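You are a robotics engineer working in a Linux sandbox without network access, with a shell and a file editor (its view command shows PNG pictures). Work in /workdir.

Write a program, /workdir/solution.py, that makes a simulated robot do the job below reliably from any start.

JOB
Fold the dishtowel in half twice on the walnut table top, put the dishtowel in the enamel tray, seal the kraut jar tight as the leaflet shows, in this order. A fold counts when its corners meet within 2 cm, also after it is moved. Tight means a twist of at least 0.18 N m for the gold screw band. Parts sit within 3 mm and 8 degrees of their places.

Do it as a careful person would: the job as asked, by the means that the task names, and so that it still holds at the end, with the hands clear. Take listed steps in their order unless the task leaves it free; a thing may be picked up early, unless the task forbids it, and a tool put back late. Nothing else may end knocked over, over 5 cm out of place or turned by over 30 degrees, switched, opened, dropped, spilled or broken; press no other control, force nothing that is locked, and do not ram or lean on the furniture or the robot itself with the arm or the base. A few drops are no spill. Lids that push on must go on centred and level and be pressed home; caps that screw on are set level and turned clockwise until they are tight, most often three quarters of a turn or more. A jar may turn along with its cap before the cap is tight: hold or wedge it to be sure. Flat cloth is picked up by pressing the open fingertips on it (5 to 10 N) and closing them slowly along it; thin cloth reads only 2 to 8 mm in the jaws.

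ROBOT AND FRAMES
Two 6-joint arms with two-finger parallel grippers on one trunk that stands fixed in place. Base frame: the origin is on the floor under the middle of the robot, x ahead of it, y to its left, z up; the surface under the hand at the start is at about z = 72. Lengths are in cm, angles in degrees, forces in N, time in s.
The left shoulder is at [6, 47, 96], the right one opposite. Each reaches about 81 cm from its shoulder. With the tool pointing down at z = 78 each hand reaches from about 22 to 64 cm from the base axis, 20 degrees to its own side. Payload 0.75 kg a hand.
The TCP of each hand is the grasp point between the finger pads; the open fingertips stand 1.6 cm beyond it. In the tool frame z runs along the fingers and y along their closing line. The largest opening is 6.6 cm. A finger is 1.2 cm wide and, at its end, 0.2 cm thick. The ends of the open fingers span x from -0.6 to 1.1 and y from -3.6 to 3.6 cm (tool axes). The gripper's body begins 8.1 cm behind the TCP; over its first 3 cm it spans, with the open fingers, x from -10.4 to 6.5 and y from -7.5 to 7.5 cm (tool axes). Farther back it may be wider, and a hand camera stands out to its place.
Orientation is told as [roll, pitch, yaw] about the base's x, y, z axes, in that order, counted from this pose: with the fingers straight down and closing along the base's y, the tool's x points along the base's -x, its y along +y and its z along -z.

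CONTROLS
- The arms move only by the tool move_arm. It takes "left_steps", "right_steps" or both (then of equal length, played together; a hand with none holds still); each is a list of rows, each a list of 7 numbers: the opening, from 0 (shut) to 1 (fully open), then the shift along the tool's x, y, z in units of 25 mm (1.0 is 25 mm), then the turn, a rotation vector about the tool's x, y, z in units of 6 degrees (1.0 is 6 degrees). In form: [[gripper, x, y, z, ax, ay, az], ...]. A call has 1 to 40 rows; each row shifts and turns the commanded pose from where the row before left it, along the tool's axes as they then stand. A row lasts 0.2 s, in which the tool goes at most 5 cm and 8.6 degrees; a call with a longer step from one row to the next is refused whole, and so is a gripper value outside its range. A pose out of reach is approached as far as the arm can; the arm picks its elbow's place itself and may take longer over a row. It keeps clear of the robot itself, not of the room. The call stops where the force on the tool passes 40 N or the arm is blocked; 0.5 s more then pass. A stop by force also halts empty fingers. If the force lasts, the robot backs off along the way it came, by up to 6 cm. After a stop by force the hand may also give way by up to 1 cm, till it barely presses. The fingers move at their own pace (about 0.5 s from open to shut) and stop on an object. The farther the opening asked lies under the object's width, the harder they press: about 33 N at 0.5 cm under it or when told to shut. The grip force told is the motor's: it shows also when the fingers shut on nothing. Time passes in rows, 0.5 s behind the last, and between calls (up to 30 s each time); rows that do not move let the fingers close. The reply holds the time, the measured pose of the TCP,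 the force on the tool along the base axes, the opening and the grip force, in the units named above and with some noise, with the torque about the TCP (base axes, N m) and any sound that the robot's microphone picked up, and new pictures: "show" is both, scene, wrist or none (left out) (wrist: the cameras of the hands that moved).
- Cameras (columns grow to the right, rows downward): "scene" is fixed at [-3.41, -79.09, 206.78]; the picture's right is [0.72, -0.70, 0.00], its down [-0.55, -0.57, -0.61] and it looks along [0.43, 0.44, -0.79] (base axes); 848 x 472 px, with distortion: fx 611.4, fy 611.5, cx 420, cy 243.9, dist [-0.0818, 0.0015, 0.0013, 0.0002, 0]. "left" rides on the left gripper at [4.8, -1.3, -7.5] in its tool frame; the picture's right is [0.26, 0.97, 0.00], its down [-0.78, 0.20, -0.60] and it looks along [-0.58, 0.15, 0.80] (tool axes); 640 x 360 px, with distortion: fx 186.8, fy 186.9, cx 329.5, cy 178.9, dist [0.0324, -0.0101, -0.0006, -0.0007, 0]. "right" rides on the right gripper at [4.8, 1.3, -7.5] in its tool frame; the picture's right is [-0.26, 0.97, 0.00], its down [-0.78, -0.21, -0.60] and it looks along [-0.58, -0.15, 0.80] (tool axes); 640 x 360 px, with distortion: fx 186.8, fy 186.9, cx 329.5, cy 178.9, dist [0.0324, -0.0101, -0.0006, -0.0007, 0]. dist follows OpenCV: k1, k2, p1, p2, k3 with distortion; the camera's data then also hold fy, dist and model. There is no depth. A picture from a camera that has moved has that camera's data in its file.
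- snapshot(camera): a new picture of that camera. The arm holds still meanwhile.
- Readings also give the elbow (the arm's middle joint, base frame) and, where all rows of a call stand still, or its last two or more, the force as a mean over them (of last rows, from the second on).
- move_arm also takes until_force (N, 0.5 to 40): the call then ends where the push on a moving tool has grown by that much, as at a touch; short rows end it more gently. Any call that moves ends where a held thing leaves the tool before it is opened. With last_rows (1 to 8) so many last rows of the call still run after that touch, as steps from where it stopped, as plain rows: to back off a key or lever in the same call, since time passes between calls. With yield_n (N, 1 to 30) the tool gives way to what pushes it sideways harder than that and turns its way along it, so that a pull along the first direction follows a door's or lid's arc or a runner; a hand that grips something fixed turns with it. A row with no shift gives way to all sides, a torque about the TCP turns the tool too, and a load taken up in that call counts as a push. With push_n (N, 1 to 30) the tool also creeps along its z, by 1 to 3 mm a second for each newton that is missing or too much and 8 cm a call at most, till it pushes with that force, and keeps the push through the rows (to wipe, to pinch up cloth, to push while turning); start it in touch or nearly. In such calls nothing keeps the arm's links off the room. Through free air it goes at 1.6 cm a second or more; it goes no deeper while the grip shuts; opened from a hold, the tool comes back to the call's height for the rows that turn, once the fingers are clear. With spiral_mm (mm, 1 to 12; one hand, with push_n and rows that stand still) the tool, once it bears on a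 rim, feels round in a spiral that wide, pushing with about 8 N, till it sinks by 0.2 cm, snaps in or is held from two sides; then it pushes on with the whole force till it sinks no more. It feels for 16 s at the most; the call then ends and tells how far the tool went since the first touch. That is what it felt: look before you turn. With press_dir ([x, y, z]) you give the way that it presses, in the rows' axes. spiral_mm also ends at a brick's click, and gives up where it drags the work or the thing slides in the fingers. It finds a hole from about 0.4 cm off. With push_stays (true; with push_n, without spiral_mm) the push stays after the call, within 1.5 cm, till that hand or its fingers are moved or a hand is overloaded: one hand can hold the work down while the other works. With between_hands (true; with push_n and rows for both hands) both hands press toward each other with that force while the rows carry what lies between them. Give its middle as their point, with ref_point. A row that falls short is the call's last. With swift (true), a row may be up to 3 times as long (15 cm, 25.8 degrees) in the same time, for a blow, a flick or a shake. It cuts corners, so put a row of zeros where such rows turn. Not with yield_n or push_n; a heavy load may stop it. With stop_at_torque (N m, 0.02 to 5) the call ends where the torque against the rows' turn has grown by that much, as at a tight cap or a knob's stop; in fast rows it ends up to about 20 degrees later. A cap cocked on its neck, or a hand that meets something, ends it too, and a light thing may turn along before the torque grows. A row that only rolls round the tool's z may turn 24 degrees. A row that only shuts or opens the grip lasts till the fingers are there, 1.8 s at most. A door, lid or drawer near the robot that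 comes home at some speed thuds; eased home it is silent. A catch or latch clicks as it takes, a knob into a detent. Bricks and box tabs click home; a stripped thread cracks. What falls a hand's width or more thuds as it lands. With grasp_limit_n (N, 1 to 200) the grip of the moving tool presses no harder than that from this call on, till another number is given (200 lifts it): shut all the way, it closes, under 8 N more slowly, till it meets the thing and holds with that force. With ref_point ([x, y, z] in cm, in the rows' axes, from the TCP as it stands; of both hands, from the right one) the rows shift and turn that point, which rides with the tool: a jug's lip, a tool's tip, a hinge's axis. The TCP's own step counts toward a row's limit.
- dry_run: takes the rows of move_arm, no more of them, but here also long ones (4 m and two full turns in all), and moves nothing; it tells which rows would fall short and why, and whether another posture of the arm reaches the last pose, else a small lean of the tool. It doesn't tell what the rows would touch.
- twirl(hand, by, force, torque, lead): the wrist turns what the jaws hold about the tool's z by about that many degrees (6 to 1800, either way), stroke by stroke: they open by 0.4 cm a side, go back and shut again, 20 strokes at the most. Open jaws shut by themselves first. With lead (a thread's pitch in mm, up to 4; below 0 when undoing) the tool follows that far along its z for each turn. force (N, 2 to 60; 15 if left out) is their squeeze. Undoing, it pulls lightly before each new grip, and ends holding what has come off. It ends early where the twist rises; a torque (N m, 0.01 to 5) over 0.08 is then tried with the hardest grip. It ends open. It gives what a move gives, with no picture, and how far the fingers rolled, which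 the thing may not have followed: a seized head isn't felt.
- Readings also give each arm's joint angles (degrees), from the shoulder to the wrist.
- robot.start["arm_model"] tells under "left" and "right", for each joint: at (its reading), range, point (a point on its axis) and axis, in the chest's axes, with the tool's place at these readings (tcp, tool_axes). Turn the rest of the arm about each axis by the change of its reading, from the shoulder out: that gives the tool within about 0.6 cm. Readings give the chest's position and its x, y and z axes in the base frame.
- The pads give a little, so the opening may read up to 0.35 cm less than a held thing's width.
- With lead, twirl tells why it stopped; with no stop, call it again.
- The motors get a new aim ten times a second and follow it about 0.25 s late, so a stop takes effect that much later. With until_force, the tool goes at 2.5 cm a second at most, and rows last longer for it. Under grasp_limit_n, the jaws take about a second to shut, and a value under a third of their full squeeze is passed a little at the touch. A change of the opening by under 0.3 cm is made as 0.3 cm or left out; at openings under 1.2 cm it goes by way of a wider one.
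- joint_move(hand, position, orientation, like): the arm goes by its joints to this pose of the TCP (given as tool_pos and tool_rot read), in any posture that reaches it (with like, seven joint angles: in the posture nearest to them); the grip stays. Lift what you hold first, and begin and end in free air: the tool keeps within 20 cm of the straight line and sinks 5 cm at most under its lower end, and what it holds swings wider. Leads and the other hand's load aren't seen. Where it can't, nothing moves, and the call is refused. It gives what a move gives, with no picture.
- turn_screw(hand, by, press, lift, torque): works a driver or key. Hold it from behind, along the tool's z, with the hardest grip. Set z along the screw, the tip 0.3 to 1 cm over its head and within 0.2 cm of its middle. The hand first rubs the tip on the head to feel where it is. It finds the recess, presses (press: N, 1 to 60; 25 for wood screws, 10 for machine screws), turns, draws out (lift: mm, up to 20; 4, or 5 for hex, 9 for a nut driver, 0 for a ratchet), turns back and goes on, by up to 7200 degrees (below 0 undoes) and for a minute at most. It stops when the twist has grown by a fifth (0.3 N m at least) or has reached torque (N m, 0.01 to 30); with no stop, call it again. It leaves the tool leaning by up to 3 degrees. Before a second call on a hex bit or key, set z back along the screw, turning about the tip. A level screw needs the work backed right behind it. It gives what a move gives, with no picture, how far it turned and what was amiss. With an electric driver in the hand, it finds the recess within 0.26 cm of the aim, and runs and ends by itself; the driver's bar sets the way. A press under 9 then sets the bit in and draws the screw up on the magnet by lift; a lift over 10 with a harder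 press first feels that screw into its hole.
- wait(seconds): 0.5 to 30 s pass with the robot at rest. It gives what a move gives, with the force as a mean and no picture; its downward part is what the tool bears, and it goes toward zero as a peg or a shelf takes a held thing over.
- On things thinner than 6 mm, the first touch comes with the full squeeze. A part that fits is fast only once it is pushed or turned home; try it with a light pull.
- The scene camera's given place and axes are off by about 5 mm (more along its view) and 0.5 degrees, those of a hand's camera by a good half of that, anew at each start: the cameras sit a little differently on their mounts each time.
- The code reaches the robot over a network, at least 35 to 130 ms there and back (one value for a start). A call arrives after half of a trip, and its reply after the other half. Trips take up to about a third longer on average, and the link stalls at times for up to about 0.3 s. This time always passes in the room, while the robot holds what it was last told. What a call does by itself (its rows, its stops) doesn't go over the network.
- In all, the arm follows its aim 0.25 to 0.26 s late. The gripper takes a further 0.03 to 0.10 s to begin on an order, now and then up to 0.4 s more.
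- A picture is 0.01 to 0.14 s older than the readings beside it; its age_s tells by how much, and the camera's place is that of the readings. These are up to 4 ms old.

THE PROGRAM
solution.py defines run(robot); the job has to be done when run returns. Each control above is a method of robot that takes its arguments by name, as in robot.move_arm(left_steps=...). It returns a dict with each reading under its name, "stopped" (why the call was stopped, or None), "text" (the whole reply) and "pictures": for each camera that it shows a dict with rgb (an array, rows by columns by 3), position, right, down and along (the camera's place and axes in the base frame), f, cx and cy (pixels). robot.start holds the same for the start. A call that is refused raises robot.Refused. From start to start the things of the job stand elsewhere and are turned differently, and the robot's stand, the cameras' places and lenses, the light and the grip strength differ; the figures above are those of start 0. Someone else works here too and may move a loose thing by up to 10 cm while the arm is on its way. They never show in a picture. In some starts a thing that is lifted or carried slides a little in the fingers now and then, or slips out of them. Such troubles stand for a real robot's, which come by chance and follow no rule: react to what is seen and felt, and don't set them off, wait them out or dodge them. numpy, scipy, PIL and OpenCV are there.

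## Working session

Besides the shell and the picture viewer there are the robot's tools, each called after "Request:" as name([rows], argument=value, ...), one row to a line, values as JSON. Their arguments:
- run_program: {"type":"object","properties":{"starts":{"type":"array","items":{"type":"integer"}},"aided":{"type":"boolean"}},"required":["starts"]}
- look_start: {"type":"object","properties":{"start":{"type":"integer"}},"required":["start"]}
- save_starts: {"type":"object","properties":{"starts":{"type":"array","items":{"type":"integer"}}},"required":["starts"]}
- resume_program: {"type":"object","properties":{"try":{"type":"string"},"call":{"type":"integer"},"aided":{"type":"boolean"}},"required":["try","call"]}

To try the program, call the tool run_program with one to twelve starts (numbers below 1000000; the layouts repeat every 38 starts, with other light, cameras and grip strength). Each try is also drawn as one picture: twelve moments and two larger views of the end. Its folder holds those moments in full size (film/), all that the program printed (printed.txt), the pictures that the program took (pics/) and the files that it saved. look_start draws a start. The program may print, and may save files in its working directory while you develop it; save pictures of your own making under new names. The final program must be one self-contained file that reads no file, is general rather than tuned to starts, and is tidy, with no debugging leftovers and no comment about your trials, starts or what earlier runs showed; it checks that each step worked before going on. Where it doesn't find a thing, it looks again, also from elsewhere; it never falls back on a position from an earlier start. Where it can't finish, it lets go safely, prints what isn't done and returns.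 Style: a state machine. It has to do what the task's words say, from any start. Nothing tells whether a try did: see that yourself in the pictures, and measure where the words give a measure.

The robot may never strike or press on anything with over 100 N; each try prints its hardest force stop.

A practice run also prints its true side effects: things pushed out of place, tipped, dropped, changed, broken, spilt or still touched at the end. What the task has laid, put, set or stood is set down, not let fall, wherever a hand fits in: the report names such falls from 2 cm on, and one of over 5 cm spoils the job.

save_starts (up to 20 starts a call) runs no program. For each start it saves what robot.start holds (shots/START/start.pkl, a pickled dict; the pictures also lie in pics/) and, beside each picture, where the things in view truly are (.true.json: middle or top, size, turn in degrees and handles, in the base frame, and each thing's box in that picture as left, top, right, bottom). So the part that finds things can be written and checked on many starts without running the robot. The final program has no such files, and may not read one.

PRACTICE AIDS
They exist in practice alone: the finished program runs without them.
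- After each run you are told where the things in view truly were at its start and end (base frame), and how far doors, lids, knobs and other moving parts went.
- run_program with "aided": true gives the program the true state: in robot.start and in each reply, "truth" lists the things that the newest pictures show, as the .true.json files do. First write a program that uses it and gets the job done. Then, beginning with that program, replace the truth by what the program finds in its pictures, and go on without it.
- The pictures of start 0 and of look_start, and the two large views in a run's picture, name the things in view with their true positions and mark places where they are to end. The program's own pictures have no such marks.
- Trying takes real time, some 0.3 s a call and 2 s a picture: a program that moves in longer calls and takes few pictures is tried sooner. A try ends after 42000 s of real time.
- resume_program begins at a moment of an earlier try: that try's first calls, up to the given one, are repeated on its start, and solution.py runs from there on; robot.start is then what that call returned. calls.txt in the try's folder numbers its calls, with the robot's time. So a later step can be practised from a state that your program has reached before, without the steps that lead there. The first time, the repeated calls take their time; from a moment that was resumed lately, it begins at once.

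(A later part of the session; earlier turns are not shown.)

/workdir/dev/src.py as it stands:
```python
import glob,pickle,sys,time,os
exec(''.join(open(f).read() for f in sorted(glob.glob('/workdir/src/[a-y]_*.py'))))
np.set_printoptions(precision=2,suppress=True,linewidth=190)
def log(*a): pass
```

```bash
cd /workdir; sed -n 225,345p src/h_towel.py; cat mk.sh mkfinal.sh; ls dev
```

```text
        """Cost and place for the strip's left end during the second fold: near the right hand, off the tray."""
        options = []
        for drag in range(2, 26, 2):
            end = strip.at(LENGTH / 2 - drag)
            gap = self.scene.boxes["tray"].distance(Patch(end - 20 * strip.along, strip.heading, 1, BREADTH).points()).min()
            if gap < 1:
                break
            options.append((LAND_ROLL - self.landing_roll(end, strip.heading) + 6 * (gap < 6) + 0.1 * drag, end))
        return min(options, key=lambda option: option[0], default=(99, None))

    def strip_place(self, towel):
        """Where the first fold is best laid; or None."""
        options = []
        for x, y, heading in itertools.product(np.arange(31, 50, 1.5), np.arange(-7, 7.1, 1), (82, 90, 98)):
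            strip = Patch((x, towel.middle[1] + y, 0), heading, LENGTH + 1.4, BREADTH + 1)
            if (gap := self.clearance(strip)) > 0.4:
                cost = 8 * max(2.5 - gap, 0) + 0.4 * abs(x - 35.5) + 0.5 * abs(y) + 0.2 * abs(heading - 90)
                options.append((cost + self.second_place(strip)[0], Patch(strip.middle, heading, LENGTH, BREADTH)))
        for _, strip in sorted(options, key=lambda option: option[0]):
            ends = [tip_way(above(strip.at(1.8 - LENGTH / 2, BREADTH / 2 - inset), 0.4), strip.heading - 90, 33, 0, opening)
                    for inset, opening in ((INSET, 0), (INSET, JAWS), (BREADTH - 5, JAWS))]
            if all(self.fits(self.right, way) for way in ends):
                return strip
        return None

    def plan(self):
        """Choose the places for the first fold. Returns whether there is room for it."""
        self.near = self.pinch_place()
        self.strip = self.near and self.strip_place(self.near)
        if self.strip: log('plan', (self.near.middle - self.patch.middle)[:2], list(self.tilts(self.near).values()), self.strip.middle[:2], self.strip.heading, round(self.clearance(self.strip), 1), round(self.second_place(self.strip)[0])) #DEV
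        return bool(self.strip)

    # The first fold

    def stroke(self, arm, goal, offset):
        """Poses over and on the towel at which a hand begins and ends a slide, with the least tilt."""
        side, options = np.sign(arm.shoulder[1]), []
        self.scene.forget_hand()
        for inset, swung in itertools.product((PINCH, PINCH + 4), (90, 45)):
            stands = [(patch.at(side * (LENGTH / 2 - inset), offset), patch.heading - 90 - swung * side) for patch in (self.patch, goal)]
            if None not in (tilts := [self.least_tilt(arm, *stand, 3) for stand in stands]):
                options.append((max(tilts), [eased(arm, tip_way(above(point, height), heading, 0, tilt, 3))
                                             for (point, heading), tilt in zip(stands, tilts) for height in (7, 0.3)]))
        if not options:
            raise Trouble("there is no room for a hand on the towel")
        return min(options, key=lambda option: option[0])[1]

    def slide(self, goal, offset):
        """Press both hands on a line along the towel, and slide them as the towel would go to another place."""
        ways = {arm: self.stroke(arm, goal, offset) for arm in self.rig.arms}
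        for arm in ways:
            self.handler.travel(arm, ways[arm][0][:2], 3)
        self.rig.move({arm: [first, pressing(first, 6), pressing(last, 6), last, over] for arm, (_, first, over, last) in ways.items()},
                      speed=6, free=False)

    def draw_near(self):
        """Pull the towel by its near hem to where it is to be pinched."""
        if norm(self.near.middle - self.patch.middle) > 1:
            self.slide(self.near, HEM)
            self.patch = self.near

    def smooth(self):
        """Pull the towel's two halves apart, so that a ridge along its middle opens."""
        for side in (-1, 1):
            with contextlib.suppress(Trouble):
                self.slide(Patch(self.patch.at(0, 4.5 * side), self.patch.heading, LENGTH, WIDTH), 6.5 * side)
            note(self, 'raised') #DEV

    def pinch_way(self, arm, height, opening=TUCK):
        """A hand over the line to be pinched, which is a little askew, since the doubled sheet shears as it hangs."""
        point, heading = self.holds(self.patch, 0.12 if arm is self.left else 0.48)[arm]
        point = point + POP.get(arm.name, 0) * self.patch.across #DEV
        return eased(arm, tip_way(above(point, height), heading, 0, self.tipped[arm], opening))

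    def hover(self):
        """Bring both hands over the towel's middle line, and look where it is exactly."""
        self.tipped = self.tilts(self.patch)
        views = [self.handler.travel(arm, self.pinch_way(arm, 14)[:2], TUCK, look=True) for arm in self.rig.arms]
        self.patch = self.patch.placed(views)
        self.tipped = self.tilts(self.patch) or self.tipped
        note(self, 'flat') #DEV

    def to_edge(self, views, side):
        """How far each hand is from an edge of the towel that is expected on a stretch."""
        point, along = towel_edge(views, *side, count=70)
        return np.array([np.cross(along, arm.pose[0] + FINGER * arm.pose[1][:, 2] - point)[2] for arm in self.rig.arms])

    def pinch(self):
        """Pinch up the towel's middle line near both its ends."""
        rig, way, empty = self.rig, self.pinch_way, self.rig.arms
        rig.move({arm: [way(arm, 6), way(arm, 3)] for arm in empty}, still=1)
        rig.settle(empty, 0.2, 2)
        for force in (13, 18, 22):
            rig.move({arm: [way(arm, 0.2), pressing(way(arm, 0.2), force)] for arm in empty}, speed=5, free=False, still=1, may_stop=True)
            rig.grip(empty, *np.linspace(TUCK, 0, 5)[1:], 0, grasp_limit_n=200)
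            if rig.stopped:
                rig.grip(empty, 0, 0)
            rig.move({arm: [way(arm, 0.2, 0), way(arm, 1.4, 0)] for arm in empty}, speed=6, free=False, still=1, may_stop=True)
            if not (empty := [arm for arm in rig.arms if arm.width < 0.1]):
                break
            rig.grip(empty, TUCK, TUCK)
        else:
            raise Trouble("the towel does not come up in the fingers")
        POP.clear(); moved(self) #DEV
        self.check_pinch([rig.look(arm) for arm in rig.arms])

    def check_pinch(self, views):
        """Both hems must have come in alike, and the ridge must run on beyond each hand."""
        hems = Patch(self.patch.middle, self.patch.heading, LENGTH, WIDTH - TUCK).sides(0.02)[::2]
        far, near = (WIDTH / 2 - self.to_edge(views, hem) for hem in hems)
        log('hems near', near, 'far', far) #DEV
        if np.any(near + far > 6.1) or np.any(np.abs(near - far) > 1.5):
            raise Trouble("the fingers have gathered the towel unevenly")
        for view, (point, heading) in zip(views, self.holds(self.patch).values()):
            beyond = above(point, 1.5) - grid((2.5, -1.5), (4.1, 1.6), 0.25, 0) @ turn(UP * heading).T
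            towel, seen = from_above([view], beyond, "towel")
            log('ridge', round(np.mean(towel[seen > 0.02] > 0.25), 2)) #DEV
            if np.mean(towel[seen > 0.02] > 0.25) < 0.48:
                raise Trouble("an end of the towel has turned up")

    def crease_ways(self, middle, heading, height, roll=0.0):
#!/bin/sh
# usage: mk.sh DEVFILE...
cd /workdir; (cat src/[a-y]_*.py; cat dev/harness.py; for f in "$@"; do cat dev/$f.py; done) > solution.py; python -c "import solution"
#!/bin/sh
# builds the clean solution.py (or the file given)
cd /workdir; out=${1:-solution.py}; cat src/[a-y]_*.py | grep -v '#DEV *$' > $out
python3 - $out <<'P'
import sys,builtins,symtable,re
src=open(sys.argv[1]).read(); g={}; exec(compile(src,'s','exec'),g)
def walk(t):
    for s in t.get_symbols():
        if s.is_global() and s.is_referenced() and s.get_name() not in g and not hasattr(builtins,s.get_name()): print('UNDEFINED',s.get_name(),t.get_name())
        if t.get_type()=='function' and s.is_local() and s.is_assigned() and not s.is_referenced() and not s.is_parameter() and s.get_name()!='_' and not any(s.get_name() in [x.get_name() for x in c.get_symbols()] for c in t.get_children()): print('UNUSED LOCAL',s.get_name(),t.get_name())
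    for c in t.get_children(): walk(c)
walk(symtable.symtable(src,'s','exec'))
for n in set(re.findall(r'def (\w+)',src))|{k for k in g if k.isupper()}:
    if len(re.findall(r'\b'+n+r'\b',src))<2 and not n.startswith('__'): print('UNUSED',n)
L=src.splitlines(); print(len(L),'lines; longest',max(map(len,L)),'; over 140:',sum(len(l)>140 for l in L), '; over 130:',sum(len(l)>130 for l in L))
P
a3.py
acc.py
both.sh
cal
calls.py
cl.py
cl2.py
cl3.py
cl4.py
cl5.py
cl6.py
cl7.py
cm.py
col.py
cov0.py
cov1.py
cov2.py
cr.py
cw.py
data.py
dbg.py
dbg2.py
dist.py
e1.py
e2.py
e3.py
e4.py
e5.py
e6.py
ed.py
fa.py
fing.py
fl.py
fm.py
fm2.py
fr.py
fr2.py
fr3.py
geo.py
harness.py
hg.py
ins.py
ins2.py
j1.py
j2.py
k2.py
kin.py
kv.py
lay.py
lg.sh
loc0.py
lp.py
m1.py
mock.py
mockc.py
mockd.py
mockj.py
mockt.py
mont.py
old_h_towel_032.py
old_h_towel_034.py
ortho.py
ortho2.py
ovl.py
p1.py
p2.py
p3.py
p4.py
p5.py
p6.py
pa.py
pb.py
pc.py
pk.py
pl.py
pv.py
r1.py
raw.py
recal.py
reg.py
rel.py
rel0.py
ring.py
roll.py
rs.py
sc.py
sfm.py
sl.py
slides.py
sm.sh
sol_036.py
sol_046.py
src.py
st
t.py
t1.py
t49.py
tcal.py
tcal2.py
tf.py
tf2.py
tf3.py
tl.py
vis0.py
x1.py
x10.py
x11.py
x12.py
x13.py
x2.py
x3.py
x4.py
x5.py
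x6.py
x7.py
x8.py
x9.py
xlib.py
y1.py
z1.py
z2.py
z3.py
z4.py
z5.py
```

```bash
cd /workdir; cat src/d_body.py; diff bak_046/h_towel.py src/h_towel.py | head -150
```

```text
# ---------------------------------------------------------------- the jar and its parts

SHAPES = {      # rings of inner radius, outer radius, bottom and top
    "jar": ((0, 3.9, 0, 0.2), (0, 4.1, 0.2, 7.8), (0, 3.93, 7.8, 8.5), (0, 3.63, 8.5, 9.1), (0, 3.18, 9.1, 9.55),
            (0, 2.55, 9.55, 11.2), (0, 2.07, 11.2, 11.5)),
    "weight": ((0, 1.78, 0, 0.74), (0, 0.475, 0.74, 2.0)),
    "gasket": ((2.13, 2.55, 0, 0.4),),
    "lid": ((0.67, 1.8, 0, 0.5), (0.67, 2.55, 0.5, 0.9), (0.67, 1.19, 0.9, 2.0)),
    "band": ((2.6, 2.88, 0, 1.7), (1.7, 2.88, 1.7, 1.9)),
    "bung": ((0.42, 0.63, 0, 1.0), (0.42, 1.1, 1.0, 1.9)),
    "chamber": ((0, 0.37, 0, 1.4), (0, 1.6, 1.4, 1.6), (1.34, 1.6, 1.6, 5.1), (0, 0.41, 1.6, 4.5)),
    "bell": ((0.78, 0.95, 0, 2.9), (0, 0.95, 2.9, 3.05)),
    "cap": ((1.64, 1.9, 0, 1.35), (0, 1.9, 1.35, 1.58)),
}
PARTS = list(SHAPES)[1:]        # in the leaflet's order
LEANS = {"jar": (), "gasket": (15,), "weight": (90, 135), "lid": (125, 180), "bung": (65, 90, 180), "chamber": (20, 90, 180)}


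@functools.cache
def outline_samples(name):
    """Rows of radius, height, angle, side (of a contour; 0 on a circle) and length."""
    rings = SHAPES[name]
    circles = [(r, z) for ring in rings for r in ring[:2] for z in ring[2:] if r]
    rows = []
    for r, z in (circle for circle in circles if circles.count(circle) == 1):
        count = int(16 + 16 * r)
        rows += [(r, z, 2 * np.pi * k / count, 0, 2 * np.pi * r / count) for k in range(count)]
    for _, r, bottom, top in rings:
        count = int(np.ceil((top - bottom) / 0.3))
        rows += [(r, bottom + (top - bottom) * (k + 0.5) / count, 0, side, (top - bottom) / count)
                 for k in range(count) for side in (1, -1)]
    return np.array(rows)


class Body:
    """One of the round things, at a pose given by its foot and its axis."""

    def __init__(self, name, foot, axis=UP):
        self.name, self.foot, self.axis = name, np.array(foot, float), unit(axis)
        self.rings = np.array(SHAPES[name])
        self.radius, self.height = self.rings[:, 1].max(), self.rings[:, 3].max()
        self.middle = self.at(self.height / 2)
        self.lean = angle(self.axis, UP)
        self.merit = 0.0

    def at(self, height):
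        return self.foot + self.axis * height

    def moved(self, shift, rotation=np.eye(3)):
        """The body turned about its middle and shifted."""
        axis = rotation @ self.axis
        return Body(self.name, self.middle + shift - axis * self.height / 2, axis)

    def bottom(self):
        heights = self.rings[:, 2:] * self.axis[2] - self.rings[:, 1:2] * norm(self.axis[:2])
        return self.foot[2] + heights.min()

    def resting(self, z):
        return self.moved(UP * (z - self.bottom()))

    def carried(self, pose):
        """The body, given in a tool's frame, with the tool at this pose."""
        return Body(self.name, pose[0] + pose[1] @ self.foot, pose[1] @ self.axis)

    def seen_from(self, pose):
        return Body(self.name, (self.foot - pose[0]) @ pose[1], self.axis @ pose[1])

    def distance(self, points):
        height = (points - self.foot) @ self.axis
        radius = norm(points - self.at(height[..., None]))
        _, outer, bottom, top = self.rings.T
        beside, beyond = radius[..., None] - outer, np.abs(height[..., None] - (top + bottom) / 2) - (top - bottom) / 2
        return box_distance(np.stack([beside, beyond], -1)).min(-1)

    def hull(self):
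        return np.vstack([self.circle(outer, z, int(8 + 4 * outer))
                          for _, outer, bottom, top in self.rings for z in np.linspace(bottom, top, int(top - bottom) + 2)])

    def circle(self, radius, height, count=12):
        angles = np.linspace(0, 2 * np.pi, count, endpoint=False)
        return self.at(height) + radius * np.c_[np.cos(angles), np.sin(angles), 0 * angles] @ swing(UP, self.axis).T

    def hides(self, points, eye):
        rays = unit(eye - points)
        start = points + 0.09 * rays - self.foot
        height, climb = start @ self.axis, rays @ self.axis + 1e-9
        start, rays = start - height[:, None] * self.axis, rays - climb[:, None] * self.axis
        nearest = -np.sum(start * rays, 1) / (np.sum(rays * rays, 1) + 1e-9)
        hidden = np.zeros(len(points), bool)
        for inner, outer, bottom, top in self.rings:
            enter, leave = np.sort([(bottom + 0.03 - height) / climb, (top - 0.03 - height) / climb], 0)
            enter = np.maximum(enter, 0)
            least, first, last = (norm(start + t[:, None] * rays) for t in (np.clip(nearest, enter, leave), enter, leave))
            hidden |= (leave > enter) & (least < outer - 0.03) & (np.maximum(first, last) > inner + 0.03)
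        return hidden

    def edges(self, view, others):
        """Points, tangents and lengths of the edges that a view should show."""
        radius, height, phase, side, length = outline_samples(self.name).T
        toward_eye = np.cross(self.axis, np.cross(view.eye - self.foot, self.axis))
        front, beside = unit(toward_eye), unit(np.cross(self.axis, toward_eye))
        phase = (phase + side * np.arccos(np.minimum(radius / norm(toward_eye), 1)))[:, None]
        points = self.at(height[:, None]) + radius[:, None] * (np.cos(phase) * front + np.sin(phase) * beside)
        tangents = np.where(side[:, None] != 0, self.axis, np.cos(phase) * beside - np.sin(phase) * front)
        seen = view.shows(view.project(points)) & ((side == 0) | (radius < norm(toward_eye)))
        for body in [self] + self.behind(view, others):
            seen &= ~body.hides(points, view.eye)
        if self.name == "jar":      # of the glass only the silhouette shows
            seen &= ~self.hides(points, 2 * points - view.eye)
        return points[seen], tangents[seen], length[seen]

    def behind(self, view, others):
        """The other bodies that may be in the way."""
        sight = unit(self.middle - view.eye)
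        return [other for other in others if other.name != self.name
                and norm(np.cross(other.middle - view.eye, sight)) < self.size() + other.size()]

    def size(self):
        return np.hypot(self.radius, self.height / 2)

    def best_views(self, views, others, count=4):
        worth = [self.edges(view, others)[2].sum() / norm(view.eye - self.middle) ** 1.5 for view in views]
        return [views[k] for k in np.argsort(worth)[::-1][:count] if worth[k] > 0.3 * max(worth)]

    def merits(self, views, others, shifts=np.zeros((1, 3))):
        """How well the edges and the colour agree with the views, for each of these shifts."""
        inner = np.vstack([self.circle((a + b) / 2, (c + d) / 2) for a, b, c, d in self.rings])
        total = np.zeros(len(shifts))
        for view in views:
            points, tangents, length = self.edges(view, others)
            if len(points) < 8:
                continue
            pixels, normals = view.normals(points, tangents)
            length = length * norm(np.cross(tangents, unit(points - view.eye)))
            clarity = view.edginess(pixels + np.tensordot(shifts, view.flow(points), 1), normals)
            total += (clarity - 0.2) @ length / (0.6 * length.sum() + min(4 * self.size(), 12))
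            pixels = view.project(inner)
            colour = view.sample(pixels + np.tensordot(shifts, view.flow(inner), 1), view.likeness(self.name))
            total += 0.4 * (colour * view.shows(pixels)).mean(1)
        return total / max(len(views), 1)

    def aligned(self, views, others, span=1.2, frame=np.eye(3)):
        """The body slid along the frame's first two axes to where it agrees best."""
        shift, merit = best_shift([self], views, others, span, frame)
        body = self.moved(shift)
        body.merit = merit
        return body

    def fitted(self, views, others, slack, reaches=(4, 3, 2, 2, 1.5, 1.5), frame=np.eye(3)):
        """The body fitted to the edges in the views; slack is the doubt in shift and turn along the frame's axes."""
        body, change = self, np.zeros(6)
        for reach in reaches:
            system = np.diag(np.asarray(slack, float) ** -2)
            slope = -system @ change
            for view in views:
                points, tangents, length = body.edges(view, others)
                if len(points) < 8:
                    continue
                pixels, normals = view.normals(points, tangents)
                offset, weight = view.nearest_edges(pixels, normals, reach)
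                pull = np.sum(view.flow(points) * normals, 2).T @ frame
                rows = np.c_[pull, np.radians(np.cross((points - body.middle) @ frame, pull))]
                weight *= 3 * length / (1 + (offset / (0.4 * reach)) ** 2) ** 2
                system += rows.T * weight @ rows
                slope += rows.T @ (weight * offset)
            change = change + np.linalg.solve(system, slope)
            body = self.moved(frame @ change[:3], turn(frame @ change[3:]))
        body.merit = body.merits(views, others)[0]
        return body


def best_shift(bodies, views, others, span, frame=np.eye(3)):
    """The common shift along the frame's first two axes with which the bodies agree best, and its merit."""
    shifts = grid((-span, -span), (1.01 * span, 1.01 * span), span / 8, 0).reshape(-1, 3) @ frame.T
    merits = np.mean([body.merits(views, others, shifts) for body in bodies], 0)
    return shifts[merits.argmax()], merits.max()


def likely_spots(name, views, low, high, count):
    """Places where the views show a patch of a body's colour and size."""
    body = Body(name, np.zeros(3))
    heights = {"gasket": [2.6], "chamber": [2.2], "jar": [1, 4, 7]}.get(name, [0.6 * body.height])
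    layers = [grid(low, high, 0.25, TABLE + height) for height in heights]
    points, (likeness, seen) = np.mean(layers, 0), np.mean([from_above(views, layer, name) for layer in layers], 0)
    distance = norm(grid((-6, -6), (6.01, 6.01), 0.25, 0))
    inside = (distance < body.radius - 0.1) & (distance > body.rings[-1, 0] * (name in ("gasket", "band")))
    around = (distance > body.radius + 0.4) & (distance < body.radius + 1.5)
    contrast = cv2.filter2D(likeness, -1, inside / inside.sum() - around / around.sum() / len(layers)) * np.minimum(seen / 0.3, 1)
    peaks = (contrast == ndimage.maximum_filter(contrast, 11)) & (contrast > 0.03)
    return points[peaks][np.argsort(-contrast[peaks])[:count]]


def identify(name, spot, views, others):
    """The pose of a body near a spot that agrees best with the views."""
    floors = {"gasket": (0, 2.2), "jar": (0,)}.get(name, (0, 1.0))
    leans = [(0, 0)] + [(lean, heading) for lean in LEANS.get(name, (90, 180))
                        for heading in range(0, 360, 360 if lean == 180 else 30)]
    guesses = [Body(name, spot, turn(np.cross(UP, toward(heading)) * lean) @ UP) for lean, heading in leans]
    guesses = [guess.moved(spot - guess.middle).resting(TABLE + floor) for guess in guesses
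               for floor in (floors if guess.lean < 30 else floors[:1])]
    views = guesses[0].best_views(views, others)
    if name == "jar":
        guesses = [guesses[0].aligned(views, others, 2.4)]
    guesses = sorted((guess.aligned(views, others) for guess in guesses), key=lambda guess: -guess.merit)
    level = [guess for guess in guesses if guess.lean in (0, 180)]
    fits = [guess.fitted(views, others, (1, 1, 0.2, 0.3, 0.3, 1)) for guess in level[:2]]
    for guess in [guess for guess in guesses if guess not in level][:3]:
        turned = [guess.moved(0, turn(UP * spin)).aligned(views, others, 0.6) for spin in range(-12, 13, 6)]
        fits.append(max(turned, key=lambda body: body.merit).fitted(views, others, (1, 1, 0.2, 4, 4, 15)))
        fits[-1].merit -= 0.03
    return max(fits, key=lambda fit: fit.merit - (0.12 if name in ("bell", "cap") else 0.06) * (fit.lean > 150))
10,11c10,11
< INSET = 5.5                     # from the corners to where the strip's end is held
< OVERHANG = 4.5                  # of those corners beyond the fingers
---
> INSET = 3.9                     # from the corners to where the strip's end is held
> OVERHANG = 3.1                  # of those corners beyond the fingers
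294c294,295
<         point, heading = self.holds(self.patch, 0.2)[arm]
---
>         """A hand over the line to be pinched, which is a little askew, since the doubled sheet shears as it hangs."""
>         point, heading = self.holds(self.patch, 0.12 if arm is self.left else 0.48)[arm]
387,388c388,389
<     def corner_inset(self):
<         """How far the strip's corner is to the side of the lower fingertip."""
---
>     def corner(self):
>         """How far the strip's corner is from the lower fingertip, along the strip and across it."""
392,395c393,394
<         if len(cloth) < 400:
<             raise Trouble("the strip's end is not at the fingers")
<         log('corner', cloth[np.argmax(cloth @ (-0.8, 1, 0))][:2]) #DEV
<         return cloth[np.argmax(cloth @ (-0.8, 1, 0)), 1]
---
>         log('corner', len(cloth) and cloth[np.argmax(cloth @ (-0.8, 1, 0))][:2]); note_tip(self) #DEV
>         return cloth[np.argmax(cloth @ (-0.8, 1, 0)), :2] if len(cloth) > 400 else (6, 10)
403a403,407
>         """Look where the strip has got to, and slide a finger under its crease."""
>         views = [self.look_down(self.right, self.patch.at(-8), 28)]
>         strip = self.outline(views, LENGTH + 1).placed(views)
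>         self.patch = Patch(strip.at(-0.5, 0.3), strip.heading, LENGTH, BREADTH)
>         note(self, 'raised') #DEV
406a411,430
>     def slide_to_corner(self):
>         """Work the finger that is under the crease round to the strip's end, and on until both layers lie well on it.
> 
>         Returns the finger's inset and depth, and the corner's place.
>         """
>         rig, arm, inset, depth = self.rig, self.right, INSET, DEPTH
>         rig.move({arm: [self.under_way(*ROUND_THE_CORNER[0])]}, speed=5, free=False)
>         rig.move({arm: [self.under_way(*step) for step in ROUND_THE_CORNER[1:]]}, speed=7, free=False)
>         rig.move({arm: [self.under_way(inset + 1, 1.8, 90), self.under_way(inset, depth, 90)]}, speed=5, free=False, still=1)
>         for attempt in range(4):
>             along, across = self.corner()
>             along += 5 * (START in FORCE and not hasattr(self, 'forced')); self.forced = 1 #DEV
>             if along > 0.6:
>                 rig.move({arm: [self.under_way(inset, -1.5, 90)]}, speed=4, free=False, may_stop=True)
>                 raise Trouble("the strip's end has been dragged away")
>             if attempt == 3 or (along < -1.05 and across < OVERHANG + 0.7):
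>                 return inset, depth, lower_tip(arm) + self.patch.across * (across - 0.2)
>             inset, depth, before = max(inset - across + OVERHANG, 0), depth + max(along + 1.6, 0), depth
>             rig.move({arm: [self.under_way(inset + ZIG, (before + depth) / 2, 90)] * bool(ZIG) + [self.under_way(inset, depth, 90)]}, speed=4, free=False, still=1)
> 
408,416c432,433
<         """Work the finger that is under the crease round to the strip's end, and grip there."""
<         rig, left, right, inset = self.rig, self.left, self.right, INSET
<         rig.move({right: [self.under_way(*ROUND_THE_CORNER[0])]}, speed=5, free=False)
<         rig.move({right: [self.under_way(*step) for step in ROUND_THE_CORNER[1:]]}, speed=7, free=False)
<         rig.move({right: [self.under_way(inset + 1, 1.8, 90), self.under_way(inset, DEPTH, 90)]}, speed=5, free=False)
<         while (seen := self.corner_inset()) > OVERHANG + 0.9 and inset > 0:
<             inset -= seen - OVERHANG
<             rig.move({right: [self.under_way(inset, DEPTH, 90)]}, speed=4, free=False, still=1)
<         corner = lower_tip(right) + self.patch.across * (seen - 0.2)
---
>         rig, left, right = self.rig, self.left, self.right
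>         inset, depth, corner = self.slide_to_corner()
418c435
<         rig.move({right: [self.under_way(inset, DEPTH, 90, JAWS * share) for share in (0.66, 0.33, 0)]},
---
>         rig.move({right: [self.under_way(inset, depth, 90, JAWS * share) for share in (0.66, 0.33, 0)]},
427c444
<         note(self, 'gripped') #DEV
---
>         note(self, 'gripped'); note_tip(self) #DEV
470a488,493
>     def outline(self, views, length):
>         """The likeliest place of the folded towel, near where it was."""
>         was = self.patch
>         middle, axes, _ = find_rectangle(views, "towel", (length, BREADTH), TABLE + 0.6, (was.middle - 30, was.middle + 30))
>         return Patch(middle, was.heading + wrap(bearing(axes[:, 0]) - was.heading, 180), length, BREADTH)
> 
477,480d499
<             if spin:
<                 area = packet.middle - 30, packet.middle + 30
<                 middle, axes, _ = find_rectangle(views, "towel", (LENGTH / 2, BREADTH), TABLE + 0.6, area)
<                 packet = Patch(middle, packet.heading + wrap(bearing(axes[:, 0]) - packet.heading, 180), LENGTH / 2, BREADTH)
482c501
<                 self.patch = packet.fitted(views, np.add((1, 0.3, 0.3, 1.2), floor))
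---
>                 self.patch = (self.outline(views, LENGTH / 2) if spin else packet).fitted(views, np.add((1, 0.3, 0.3, 1.2), floor))
```

```bash
cd /workdir; for s in 5 9 12 69; do echo == $s; grep -n -A8 "TROUBLE" runs/052_start$s/log.txt | cut -c1-200 | head -24; done; cat dev/lp.py; cat dev/data.py | head -70; cat dev/cov2.py
```

```text
== 5
19:[22 t56] TROUBLE take_end the strip's end has been dragged away 
20-[22 t56] STATE take_end_again
21:[25 t63] TROUBLE take_end_again the towel is not where it was 
22-[25 t63] STATE take_end_again
23:[27 t65] TROUBLE take_end_again the towel is not where it was 
24-[27 t65] STATE take_end_again
25:[29 t68] TROUBLE take_end_again the towel is not where it was 
26-[29 t68] STATE take_end_again
27:[31 t70] TROUBLE take_end_again the towel is not where it was 
28-[31 t70] STATE take_end_again
29:[33 t72] TROUBLE take_end_again the towel is not where it was 
30-[33 t72] STATE give_up
== 9
26:[38 t91] TROUBLE take_end the strip's end has been dragged away 
27-[38 t91] STATE take_end_again
28:[41 t97] TROUBLE take_end_again the towel is not where it was 
29-[41 t97] STATE take_end_again
30:[43 t100] TROUBLE take_end_again the towel is not where it was 
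31-[43 t100] STATE take_end_again
32:[45 t102] TROUBLE take_end_again the towel is not where it was 
33-[45 t102] STATE take_end_again
34:[47 t105] TROUBLE take_end_again the towel is not where it was 
35-[47 t105] STATE take_end_again
36:[49 t107] TROUBLE take_end_again the towel is not where it was 
37-[49 t107] STATE give_up
== 12
24:[41 t120] TROUBLE take_end the strip's end has been dragged away 
25-[41 t120] STATE take_end_again
26:[44 t126] TROUBLE take_end_again the towel is not where it was 
27-[44 t126] STATE take_end_again
28:[46 t129] TROUBLE take_end_again the towel is not where it was 
29-[46 t129] STATE take_end_again
30:[48 t131] TROUBLE take_end_again the towel is not where it was 
31-[48 t131] STATE take_end_again
32:[50 t134] TROUBLE take_end_again the towel is not where it was 
33-[50 t134] STATE take_end_again
34:[52 t136] TROUBLE take_end_again the towel is not where it was 
35-[52 t136] STATE give_up
== 69
30:[50 t141] TROUBLE take_end the strip's end has been dragged away 
31-[50 t141] STATE take_end_again
32:[53 t148] TROUBLE take_end_again the towel is not where it was 
33-[53 t148] STATE take_end_again
34:[55 t150] TROUBLE take_end_again the towel is not where it was 
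35-[55 t150] STATE take_end_again
36:[57 t153] TROUBLE take_end_again the towel is not where it was 
37-[57 t153] STATE take_end_again
38:[59 t155] TROUBLE take_end_again the towel is not where it was 
39-[59 t155] STATE take_end_again
40:[61 t158] TROUBLE take_end_again the towel is not where it was 
41-[61 t158] STATE give_up
# lp.py COLS WIDTH run_start:call:side ... pictures from log.pkl -> v/a.png
import sys,cv2,pickle,numpy as np
cols,w=int(sys.argv[1]),int(sys.argv[2]); ims=[]; C={}
for a in sys.argv[3:]:
    d,c,side=a.split(':'); side={'l':'left','r':'right','s':'scene'}[side]
    if d not in C: C={d:pickle.load(open(f'/workdir/runs/{d.replace("_","_start")}/log.pkl','rb'))}
    im=C[d][int(c)][2]['pictures'][side]['rgb'][...,::-1].copy()
    im=cv2.resize(im,(w,w*360//640),interpolation=cv2.INTER_AREA); cv2.putText(im,a,(4,14),0,.5,(0,255,255),1); ims.append(im)
while len(ims)%cols: ims.append(ims[0]*0)
cv2.imwrite('/workdir/v/a.png',np.vstack([np.hstack(ims[i:i+cols]) for i in range(0,len(ims),cols)]))
exec(open('/workdir/dev/src.py').read())
NAMES=dict(weight='stoneware pickle weight',gasket='orange jar gasket',lid='white airlock lid',band='gold screw band',bung='black rubber bung',chamber='clear airlock chamber',bell='green airlock bell',cap='red airlock cap',jar='kraut jar',board='airlock parts board',tray='enamel tray',towel='dishtowel',leaflet='kraut jar leaflet',table='walnut table top')
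SURVEYS={s:f'/workdir/runs/020_start{s}' for s in(0,1,2,7,9,11,15,18,20,22,29,34)}; SURVEYS.update({s:f'/workdir/runs/013_start{s}' for s in(6,8,10,13)}); SURVEYS.update({s:f'/workdir/runs/009_start{s}' for s in(3,4,5,14)})
def load(d,upto=None,cal=None):
    L=pickle.load(open(d+'/log.pkl','rb')); s=int(d.split('start')[-1].split('_')[0]); arms=[Arm(n,L[0][2]) for n in('left','right')]
    f=d+'/cal.pkl' if os.path.exists(d+'/cal.pkl') else f'/workdir/dev/cal/{s}.pkl'
    for a,c in zip(arms,pickle.load(open(f,'rb'))): a.offsets,a.sag,a.mount=c
    views=[];T={}
    for i,e in enumerate(L[:upto]):
        r=e[2]
        for t in r.get('truth') or []: T[t['name']]=t
        if 'left_tool_pos' in r:
            for a in arms: a.read(r)
        for a in arms:
            if a.name in (r.get('pictures') or {}): v=View(r['pictures'][a.name],a); v.call=i; v.T={k:T[n] for k,n in NAMES.items() if n in T}; views.append(v)
    for a in arms:
        if any(v.arm is a for v in views): balance_white(a,views[:30])
    return arms,views,{k:T[n] for k,n in NAMES.items() if n in T}
def draw(v,bodies,c=None,r=60,k=4,others=()):
    p=v.project(bodies[0].middle if c is None else c); M=np.array([[-k,0,k*(r+p[0])],[0,-k,k*(r+p[1])]],float)
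    im=cv2.warpAffine(v.rgb,M,(int(2*r*k),int(2*r*k)),flags=cv2.INTER_CUBIC)
    for b in bodies:
        P=b.edges(v,list(bodies)+list(others))[0]
        for q in v.project(P)@M[:,:2].T+M[:,2]: cv2.circle(im,(int(round(q[0])),int(round(q[1]))),1,(255,0,255),-1)
    return im[...,::-1]
def sheet(ims,n=4,f='v/a.png'):
    ims=list(ims); ims+=[ims[0]*0]*(-len(ims)%n); cv2.imwrite(f,np.vstack([np.hstack(ims[i:i+n]) for i in range(0,len(ims),n)]))
def profile(pairs,r1,z0,z1,st=.02,others=()):
    """pairs: (body, view). mean edginess over (r,z) on the half facing the eye and the far half"""
    R=np.arange(.1,r1,st);Z=np.arange(z1,z0,-st); acc=np.zeros((2,len(Z),len(R))); n=acc*0
    for b,v in pairs:
        f=unit(np.cross(b.axis,np.cross(v.eye-b.foot,b.axis))); s=np.cross(b.axis,f)
        for th in np.arange(0,6.28,.2):
            P=b.foot+Z[:,None,None]*b.axis+R[None,:,None]*(np.cos(th)*f+np.sin(th)*s); px,nn=v.normals(P,np.cos(th)*s-np.sin(th)*f)
            ok=v.shows(px); k=int(np.cos(th)<0); e=v.edginess(px,nn); acc[k]+=np.minimum(e/(1-e),5)*ok; n[k]+=ok
    return acc/(n+1),R,Z
def show_profile(pairs,r1,z0,z1,st=.02,k=2):
    A,R,Z=profile(pairs,r1,z0,z1,st); A=A/A.max((1,2),keepdims=True); im=np.stack([A[0],(A[0]*A[1])**.5,A[1]],-1)**1.5
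    im=cv2.resize((im*255).astype(np.uint8),None,fx=k,fy=k,interpolation=cv2.INTER_CUBIC)
    for ring in pairs[0][0].rings:
        for r in ring[:2]:
            for z in ring[2:]: cv2.circle(im,(int(((r-.1)/st+.5)*k),int(((z1-z)/st+.5)*k)),3,(0,255,255),1)
    return im
exec(open('/workdir/dev/data.py').read())
import re
D=pickle.load(open('/tmp/cov.pkl','rb')); rows=[]
def cover(v):
    p,R=v.tool; P=grid((-.3,0),(.61,6),.1,0)
    pts=p+np.stack([P[...,0],P[...,0]*0-v.width/2,FINGER-P[...,1]],-1)@R.T
    return .1*np.sum(v.sample(v.project(pts),v.likeness('towel'))>.4,1).mean()
def corner(v,hd,h):
    p,R=v.tool; tip=p+R@(0,-v.width/2,FINGER); o=grid((-6,0),(6,10),.1,0)
    t,s=from_above([v],above(tip,h)+o@turn(UP*hd).T,'towel'); c=o[ndimage.binary_opening((t>.5)&(s>.02),iterations=3)]
    return c[np.argmax(c@(-.8,1,0)),:2]
for c in D:
    T=c['T']
    def g(tag): return [x for x in re.findall(r'\] '+tag+r' (.*)',T) if tag not in('packet','gripped','laid') or 'c0' in x]
    def cs(s): return np.array(re.findall(r'\(([-+\d.]+),([-+\d.]+)',s),float)
    cov=[round(cover(v),2) for v in c['corner']]; cor=[np.array(re.findall(r'[-\d.]+',x),float) for x in g('corner')]
    if not g('packet'): print(c['d'],cov); continue
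    pk=cs(g('packet')[0]); le=np.array(g('left corner err')[0].split()[:2],float); fe=np.array(re.findall(r'[-\d.]+',g('flat err')[-1])[:2],float)
    if np.abs(pk).max()>3.6 or pk[0,0]>1.3: print(c['d'],'odd'); continue
    ld=g('landing')[0].split(']')[1].split(); roll=float(ld[1]); hd=float(ld[0])
    flap=(pk[2]+pk[3])/2; L=pk[0,0]-pk[1,0]; R=pk[2,0]-pk[3,0]
    rows.append((c['d'],cov,cor[-1],roll,hd,L,R,le,fe,flap)); print(c['d'].ljust(7),cov,cor[-1],'roll',roll,'hd',round(hd),'L %.1f R %.1f'%(L,R),'lerr',(le-[fe[1],-fe[0]]).round(1),'flap',flap.round(1))
pickle.dump(rows,open('/tmp/rows.pkl','wb'))
```

```bash
cd /workdir; cat dev/harness.py; cat dev/z2.py; cat dev/p6.py; cat dev/p1.py
```

```text
# ================================================================ DEV HARNESS
import os, pickle, time, traceback
np.set_printoptions(precision=2, suppress=True, linewidth=200)
START = int(os.getcwd().split("start")[-1].split("_")[0]) if "start" in os.getcwd() else -1
LOGF = open('log.txt', 'w') if START >= 0 else None
NAMES=dict(weight='stoneware pickle weight',gasket='orange jar gasket',lid='white airlock lid',band='gold screw band',bung='black rubber bung',chamber='clear airlock chamber',bell='green airlock bell',cap='red airlock cap',jar='kraut jar',board='airlock parts board',tray='enamel tray',towel='dishtowel',leaflet='kraut jar leaflet',table='walnut table top')
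class Tap:
    def __init__(s, r): s.r = r; s.start = r.start; s.Refused = r.Refused; s.log = [('start', {}, r.start, None)]; s.last = r.start; s.T = {}; s.rig = None; s.up(r.start); s.kept = []
    def up(s, r):
        for t in r.get('truth') or []: s.T[t['name']] = t
    def __getattr__(s, n):
        def f(**k):
            r = getattr(s.r, n)(**k); s.up(r)
            s.log.append((n, k, r, [(a.aim.copy(), a.goal, a.band.copy()) for a in s.rig.arms] if s.rig else None))
            if 'time_s' in r: s.last = r
            if r.get('stopped'): log('   STOP', r['stopped'][:150])
            for key in r:
                if 'out of reach' in key: log('   SHORT', key[:10], str(r[key])[:200])
                if any(w in key for w in ('sound', 'heard', 'click', 'microphone')): log('   SOUND', key, r[key])
            return r
        return f
TAP = None
class Saver(pickle.Pickler):
    def persistent_id(s,o):
        if isinstance(o,Tap): return 'tap'
        if isinstance(o,View): return 'view'
        if isinstance(o,type) and globals().get(o.__name__) is o: return 'c'+o.__name__
class Loader(pickle.Unpickler):
    def persistent_load(s,k): return TAP if k=='tap' else None if k=='view' else globals()[k[1:]]
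def log(*a):
    if a and a[0]=='STATE' and LOGF and hasattr(TAP,'job'):
        os.makedirs('st',exist_ok=True)
        with open(f'st/{len(TAP.log)-1}_{a[1]}.pkl','wb') as f: Saver(f).dump((TAP.job,TAP.T))
    if LOGF: print(f"[{len(TAP.log)-1} t{TAP.last['time_s']:.0f}]" if TAP else '', *a, file=LOGF, flush=True)
def describe(b):
    t = TAP.T.get(NAMES.get(b.name))
    return f"{b.name} {b.middle.round(1)} lean {b.lean:.0f} m{b.merit:.2f}" + (f" err {b.middle - t['centre']} T{t['tilt']}" if t else '')
def true_offset(n):
    t, j = TAP.T.get(NAMES[n]), TAP.T.get('kraut jar')
    return t and j and f"{np.subtract(t['centre'], j['centre'])[:2]} z{t['foot_top_z'][0] - 72:.1f} T{t['tilt']}"
def keep(sealer, views, base):
    h = sealer.handler
    TAP.kept.append((len(TAP.log) - 1, sealer.part, base.name, [(v.arm.name, v.eye.copy()) for v in views], {n: (b.foot, b.axis) for n, b in h.scene.bodies.items()}, h.load and (h.held().foot, h.held().axis)))
def cached_calibration(rig, force=False):
    f = f'/workdir/dev/cal/{START}.v2'
    if os.path.exists(f) and not force:
        cal, features, tray = pickle.load(open(f, 'rb')); views = []
        for a, c in zip(rig.arms, cal): a.offsets, a.sag, a.mount, a.white = c
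    else:
        views = survey(rig); features = calibrate(rig.arms, views)
        for a in rig.arms: balance_white(a, views)
        s = Scene(); s.add_tray(views); tray = s.boxes['tray']; tray = tray.middle, tray.half * 2, tray.axes
        pickle.dump(([(a.offsets, a.sag, a.mount, a.white) for a in rig.arms], features, tray), open(f, 'wb'))
    pickle.dump([(a.offsets, a.sag, a.mount) for a in rig.arms], open('cal.pkl', 'wb'))
    for a in rig.arms: a.goal = a.pose
    scene = Scene(); scene.boxes |= find_leaflet(features); scene.boxes['tray'] = Tray(*tray)
    return scene, views
def run(robot):
    global TAP
    TAP = Tap(robot)
    try: experiment(TAP)
    except Exception: log(traceback.format_exc()); print(traceback.format_exc()[-80:])
    finally: pickle.dump(TAP.log, open('log.pkl', 'wb')); pickle.dump(TAP.kept, open('kept.pkl', 'wb'))
def new_rig(tap):
    tap.rig = Rig(tap); return tap.rig
def st(s, tag): log(tag, s.handler.held().foot - s.target(s.entry).foot, s.arm.force, true_offset(s.part))
ZIG=0; FORCE=[]
def note_tip(f):
    if 'dishtowel' not in TAP.T: return
    C=corners(); t=lower_tip(f.right); p=f.patch
    log('tip',' '.join(f"c{i}({(C[i]-t)@p.along:+.1f},{(C[i]-t)@p.across:+.1f},{C[i,2]-72:.1f})" for i in(2,1)),'at',round((t-p.middle)@p.along,1),round((t-p.middle)@p.across,1))
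POP={}
def moved(f):
    k=[k for k in TAP.kept if k[1]=='flat'][-1]; d=-(corners()-k[3])@f.patch.across; log('true near',d[[0,1]].round(1),'far',-d[[3,2]].round(1),[a.width for a in f.rig.arms])
def corners(): return np.array(TAP.T['dishtowel']['own_corners'])
def spread():
    C=corners(); return np.round([norm(C[i]-C[j]) for i,j in((0,3),(1,2),(0,1),(3,2),(0,2),(1,3))],1)
def note(f,tag,views=None):
    p=f.patch; C=corners(); H=np.array(TAP.T['dishtowel']['corners']); m=(C[0]+C[3])/2
    TAP.kept.append((len(TAP.log)-1,tag,(p.middle,p.heading,p.length,p.breadth),C,H))
    if tag=='flat': return log(tag,'err',(p.middle-C.mean(0))[:2],round(p.heading-bearing(C[0]-C[1]+C[3]-C[2]),1),round(p.length,1),round(p.breadth,1))
    if tag=='fitted': return log(tag,p.middle[:2],round(p.heading),round(p.length,1),round(p.breadth,1),'corners at',np.array([(C.mean(0)-p.middle)@p.along,(C.mean(0)-p.middle)@p.across]),H.tolist())
    if tag in('laid','pinned','slid','gripped','released','before','spun','raised','wall'): return log(tag,spread()[:2],' '.join(f"c{i}({(C[i]-p.middle)@p.along:+.1f},{(C[i]-p.middle)@p.across:+.1f},{C[i,2]-72:.1f})" for i in(0,3,2,1)))
    log(tag,'REL',' '.join(f"c{i}({(C[i]-m)@p.along:+.1f},{(C[i]-m)@p.across:+.1f})" for i in(0,3,2,1)),'max',spread().max(),'z',(C[[0,3,2,1],2]-72).round(1).tolist(),'top',TAP.T['dishtowel']['top_z'],'m',m[:2].round(1).tolist(),'w',TAP.rig.right.width)
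def true_left(f,c,hd):
    C=corners(); t=level(C[0]+C[3])/2+.65*toward(hd); log('left corner err',round((c-t)@toward(hd),2),round((c-t)@toward(hd+90),2),'heading',round(hd,1)); return c if c.any() else t
def true_scene(scene):
    T=TAP.T; scene.near_edge=T[NAMES['table']]['top'][0]-34.5
    for k in ['jar']+PARTS:
        if t:=T.get(NAMES[k]):
            b=Body(k,np.zeros(3),turn(UP*t['yaw']*1.7)@turn(X*t['tilt']*(t['tilt']>5))@UP); scene.bodies[k]=b.moved(np.array(t['centre'])-b.middle).resting(t['foot_top_z'][0] if t['tilt']<30 else 72)
    if t:=T.get(NAMES['board']): scene.boxes['board']=Box(at_height(t.get('centre',t.get('top')),72),(19.4,8.4,2),turn(UP*(t['yaw']+90)))

def dump_towel(job):
    rig,h=job.rig,job.handler; R=rig.right; C=corners()
    for a in rig.arms: job.free_hand(a)
    h.park(rig.left); c=np.array(TAP.T['dishtowel']['centre']); tray=h.scene.boxes['tray'].middle
    if c[1]<-24: return h.park(R)
    p=at_height(c+([-2,-14,0] if spread().max()>45 else [0,-3,0]),TABLE+.2+FINGER); p[0]=min(p[0],50); B=tool_axes(90,0)
    h.travel(R,(p+UP*3,B),6)
    for k in range(3):
        rig.move({R:[(p,B,6),(p,B,None,-UP*10)]},speed=5,free=False,still=1,may_stop=True); rig.grip([R],3,0,0); rig.move({R:[(p+UP*3,B)]},speed=6,free=False,may_stop=True)
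        if R.width>.1: break
    q=np.array([min(tray[0],50),tray[1]-6,84]); rig.move({R:[(p+[0,-8,8],B),(q,B),(q+[0,-8,-2],B)]},free=False,may_stop=True); rig.grip([R],JAWS); h.park(R)
def on_trouble(job,state):
    if state==job.give_up and MODE=='full' and 'jar' in job.scene.bodies and not hasattr(job,'dumped') and TASKS[3]!=job.undone[0] and len(job.sealer.stack)==1 and job.sealer.axes is None:
        job.dumped=1; job.handler.set_aside(); dump_towel(job); job.undone=job.undone[-1:]; return job.place_jar
    return state
_survey,_parts,_jar,_towel=Job.survey,Job.find_parts,Job.place_jar,Job.find_towel
def cached(job):
    if not os.path.exists(f'/workdir/dev/cal/{START}.v2') or START in FRESH:
        n=_survey(job); t=job.scene.boxes['tray']; pickle.dump([(a.offsets,a.sag,a.mount) for a in job.rig.arms],open('cal.pkl','wb')); return n
    job.scene.boxes=cached_calibration(job.rig)[0].boxes; job.scene.near_edge=TAP.T[NAMES['table']]['top'][0]-34.5
    return job.find_parts
def parts(job):
    if MODE!='cloth': _parts(job)
    else:
        true_scene(job.scene)
        for a in job.rig.arms: job.handler.park(a)
    if MODE=='seal': job.dumped=1; dump_towel(job); job.undone=job.undone[-1:]; return job.place_jar
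    if job.views: return job.find_towel
    C=corners(); job.folder.patch=Patch(C.mean(0)+[.4,-.4,0],bearing(C[0]-C[1]+C[3]-C[2])-1,LENGTH,WIDTH)
    return job.look_for_towel if START in LOOK else job.make_room
def jar(job): return _jar(job) if MODE!='cloth' else None
Job.survey,Job.find_parts,Job.place_jar=cached,parts,jar
def experiment(tap):
    global MODE
    MODE=next((m for m,ss in MODES.items() if START in ss),'full')
    if START in PLAN: globals().update(zip(KEYS,PLAN[START])); log(PLAN[START])
    if globals().get('RESUME'):
        job,T=Loader(open('/workdir/runs/'+RESUME,'rb')).load(); tap.T=T|tap.T; job.views=[]; job.first=RESUME.split('/')[-1].split('_',1)[1][:-4]
        tap.rig=job.rig; tap.job=job; return job.run()
    job=Job(tap); tap.rig=job.rig; tap.job=job; job.run()
MODES={'cloth':list(range(1000))}; FRESH=[]; LOOK=[]; KEYS=['ZIG']; POP={}; FORCE=[5,9]
PLAN={32:[0],107:[0],30:[0],5:[0],70:[-1.3],69:[-1.3],14:[-1.3],12:[-1.3],17:[1.5],8:[1.5],51:[1.5],9:[1.5]}
def moved(f): pass
MODES={}; FRESH=range(1000); LOOK=[]; KEYS=[]; PLAN={}; POP={}; SHORT=0
def moved(f): pass
```

```bash
cd /workdir; python3 dev/lp.py 2 640 052_5:25:r 052_9:41:r 052_12:44:r 052_69:53:r; for s in 5 9 12 69; do grep -B6 "has been dragged" runs/052_start$s/log.txt | cut -c1-160; done
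```

```text
[13 t41] laid [1.8 1.4] c0(+21.4,+6.4,0.1) c3(+19.6,+6.3,0.1) c2(-19.6,+5.7,0.1) c1(-18.4,+6.5,0.1)
[15 t41] breadths [12.84 13.31]
[15 t41] STATE take_end
[17 t46] roll 46
[21 t55] corner [-1.   3.7]
[21 t55] tip c2(-0.9,+3.1,0.9) c1(-0.1,+3.5,0.5) at -17.4 3.7
[22 t56] TROUBLE take_end the strip's end has been dragged away 
[29 t77] laid [2.1 1.9] c0(+21.4,+5.8,0.1) c3(+19.4,+6.3,0.1) c2(-20.1,+5.8,0.1) c1(-18.6,+6.9,0.2)
[31 t77] breadths [12.5  13.13]
[31 t77] STATE take_end
[33 t82] roll 46
[37 t90] corner [-1.   4.7]
[37 t90] tip c2(-0.8,+4.9,0.6) c1(+0.4,+5.4,0.3) at -17.4 3.5
[38 t91] TROUBLE take_end the strip's end has been dragged away 
[36 t113] corner [-0.9  4.6]
[36 t113] tip c2(-0.7,+4.1,0.4) c1(+0.4,+4.5,0.2) at -17.5 3.4
[38 t115] corner [-0.3  3.3]
[38 t115] tip c2(-1.2,+2.1,1.9) c1(-0.4,+2.7,1.5) at -16.7 4.9
[40 t117] corner [2.3 3.2]
[40 t117] tip c2(-0.7,+0.5,3.7) c1(-0.5,+1.4,3.8) at -15.4 5.0
[41 t120] TROUBLE take_end the strip's end has been dragged away 
[45 t135] corner [-0.5  3.3]
[45 t135] tip c2(-1.4,+2.4,2.0) c1(-0.7,+3.0,1.6) at -16.8 4.8
[47 t137] corner [-0.7  2.5]
[47 t137] tip c2(-1.6,+1.7,2.9) c1(-1.2,+2.4,2.8) at -15.8 5.1
[49 t139] corner [2.8 3.6]
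[49 t139] tip c2(-0.1,-0.3,4.6) c1(+0.2,+0.5,5.3) at -14.9 4.3
[50 t141] TROUBLE take_end the strip's end has been dragged away 
```

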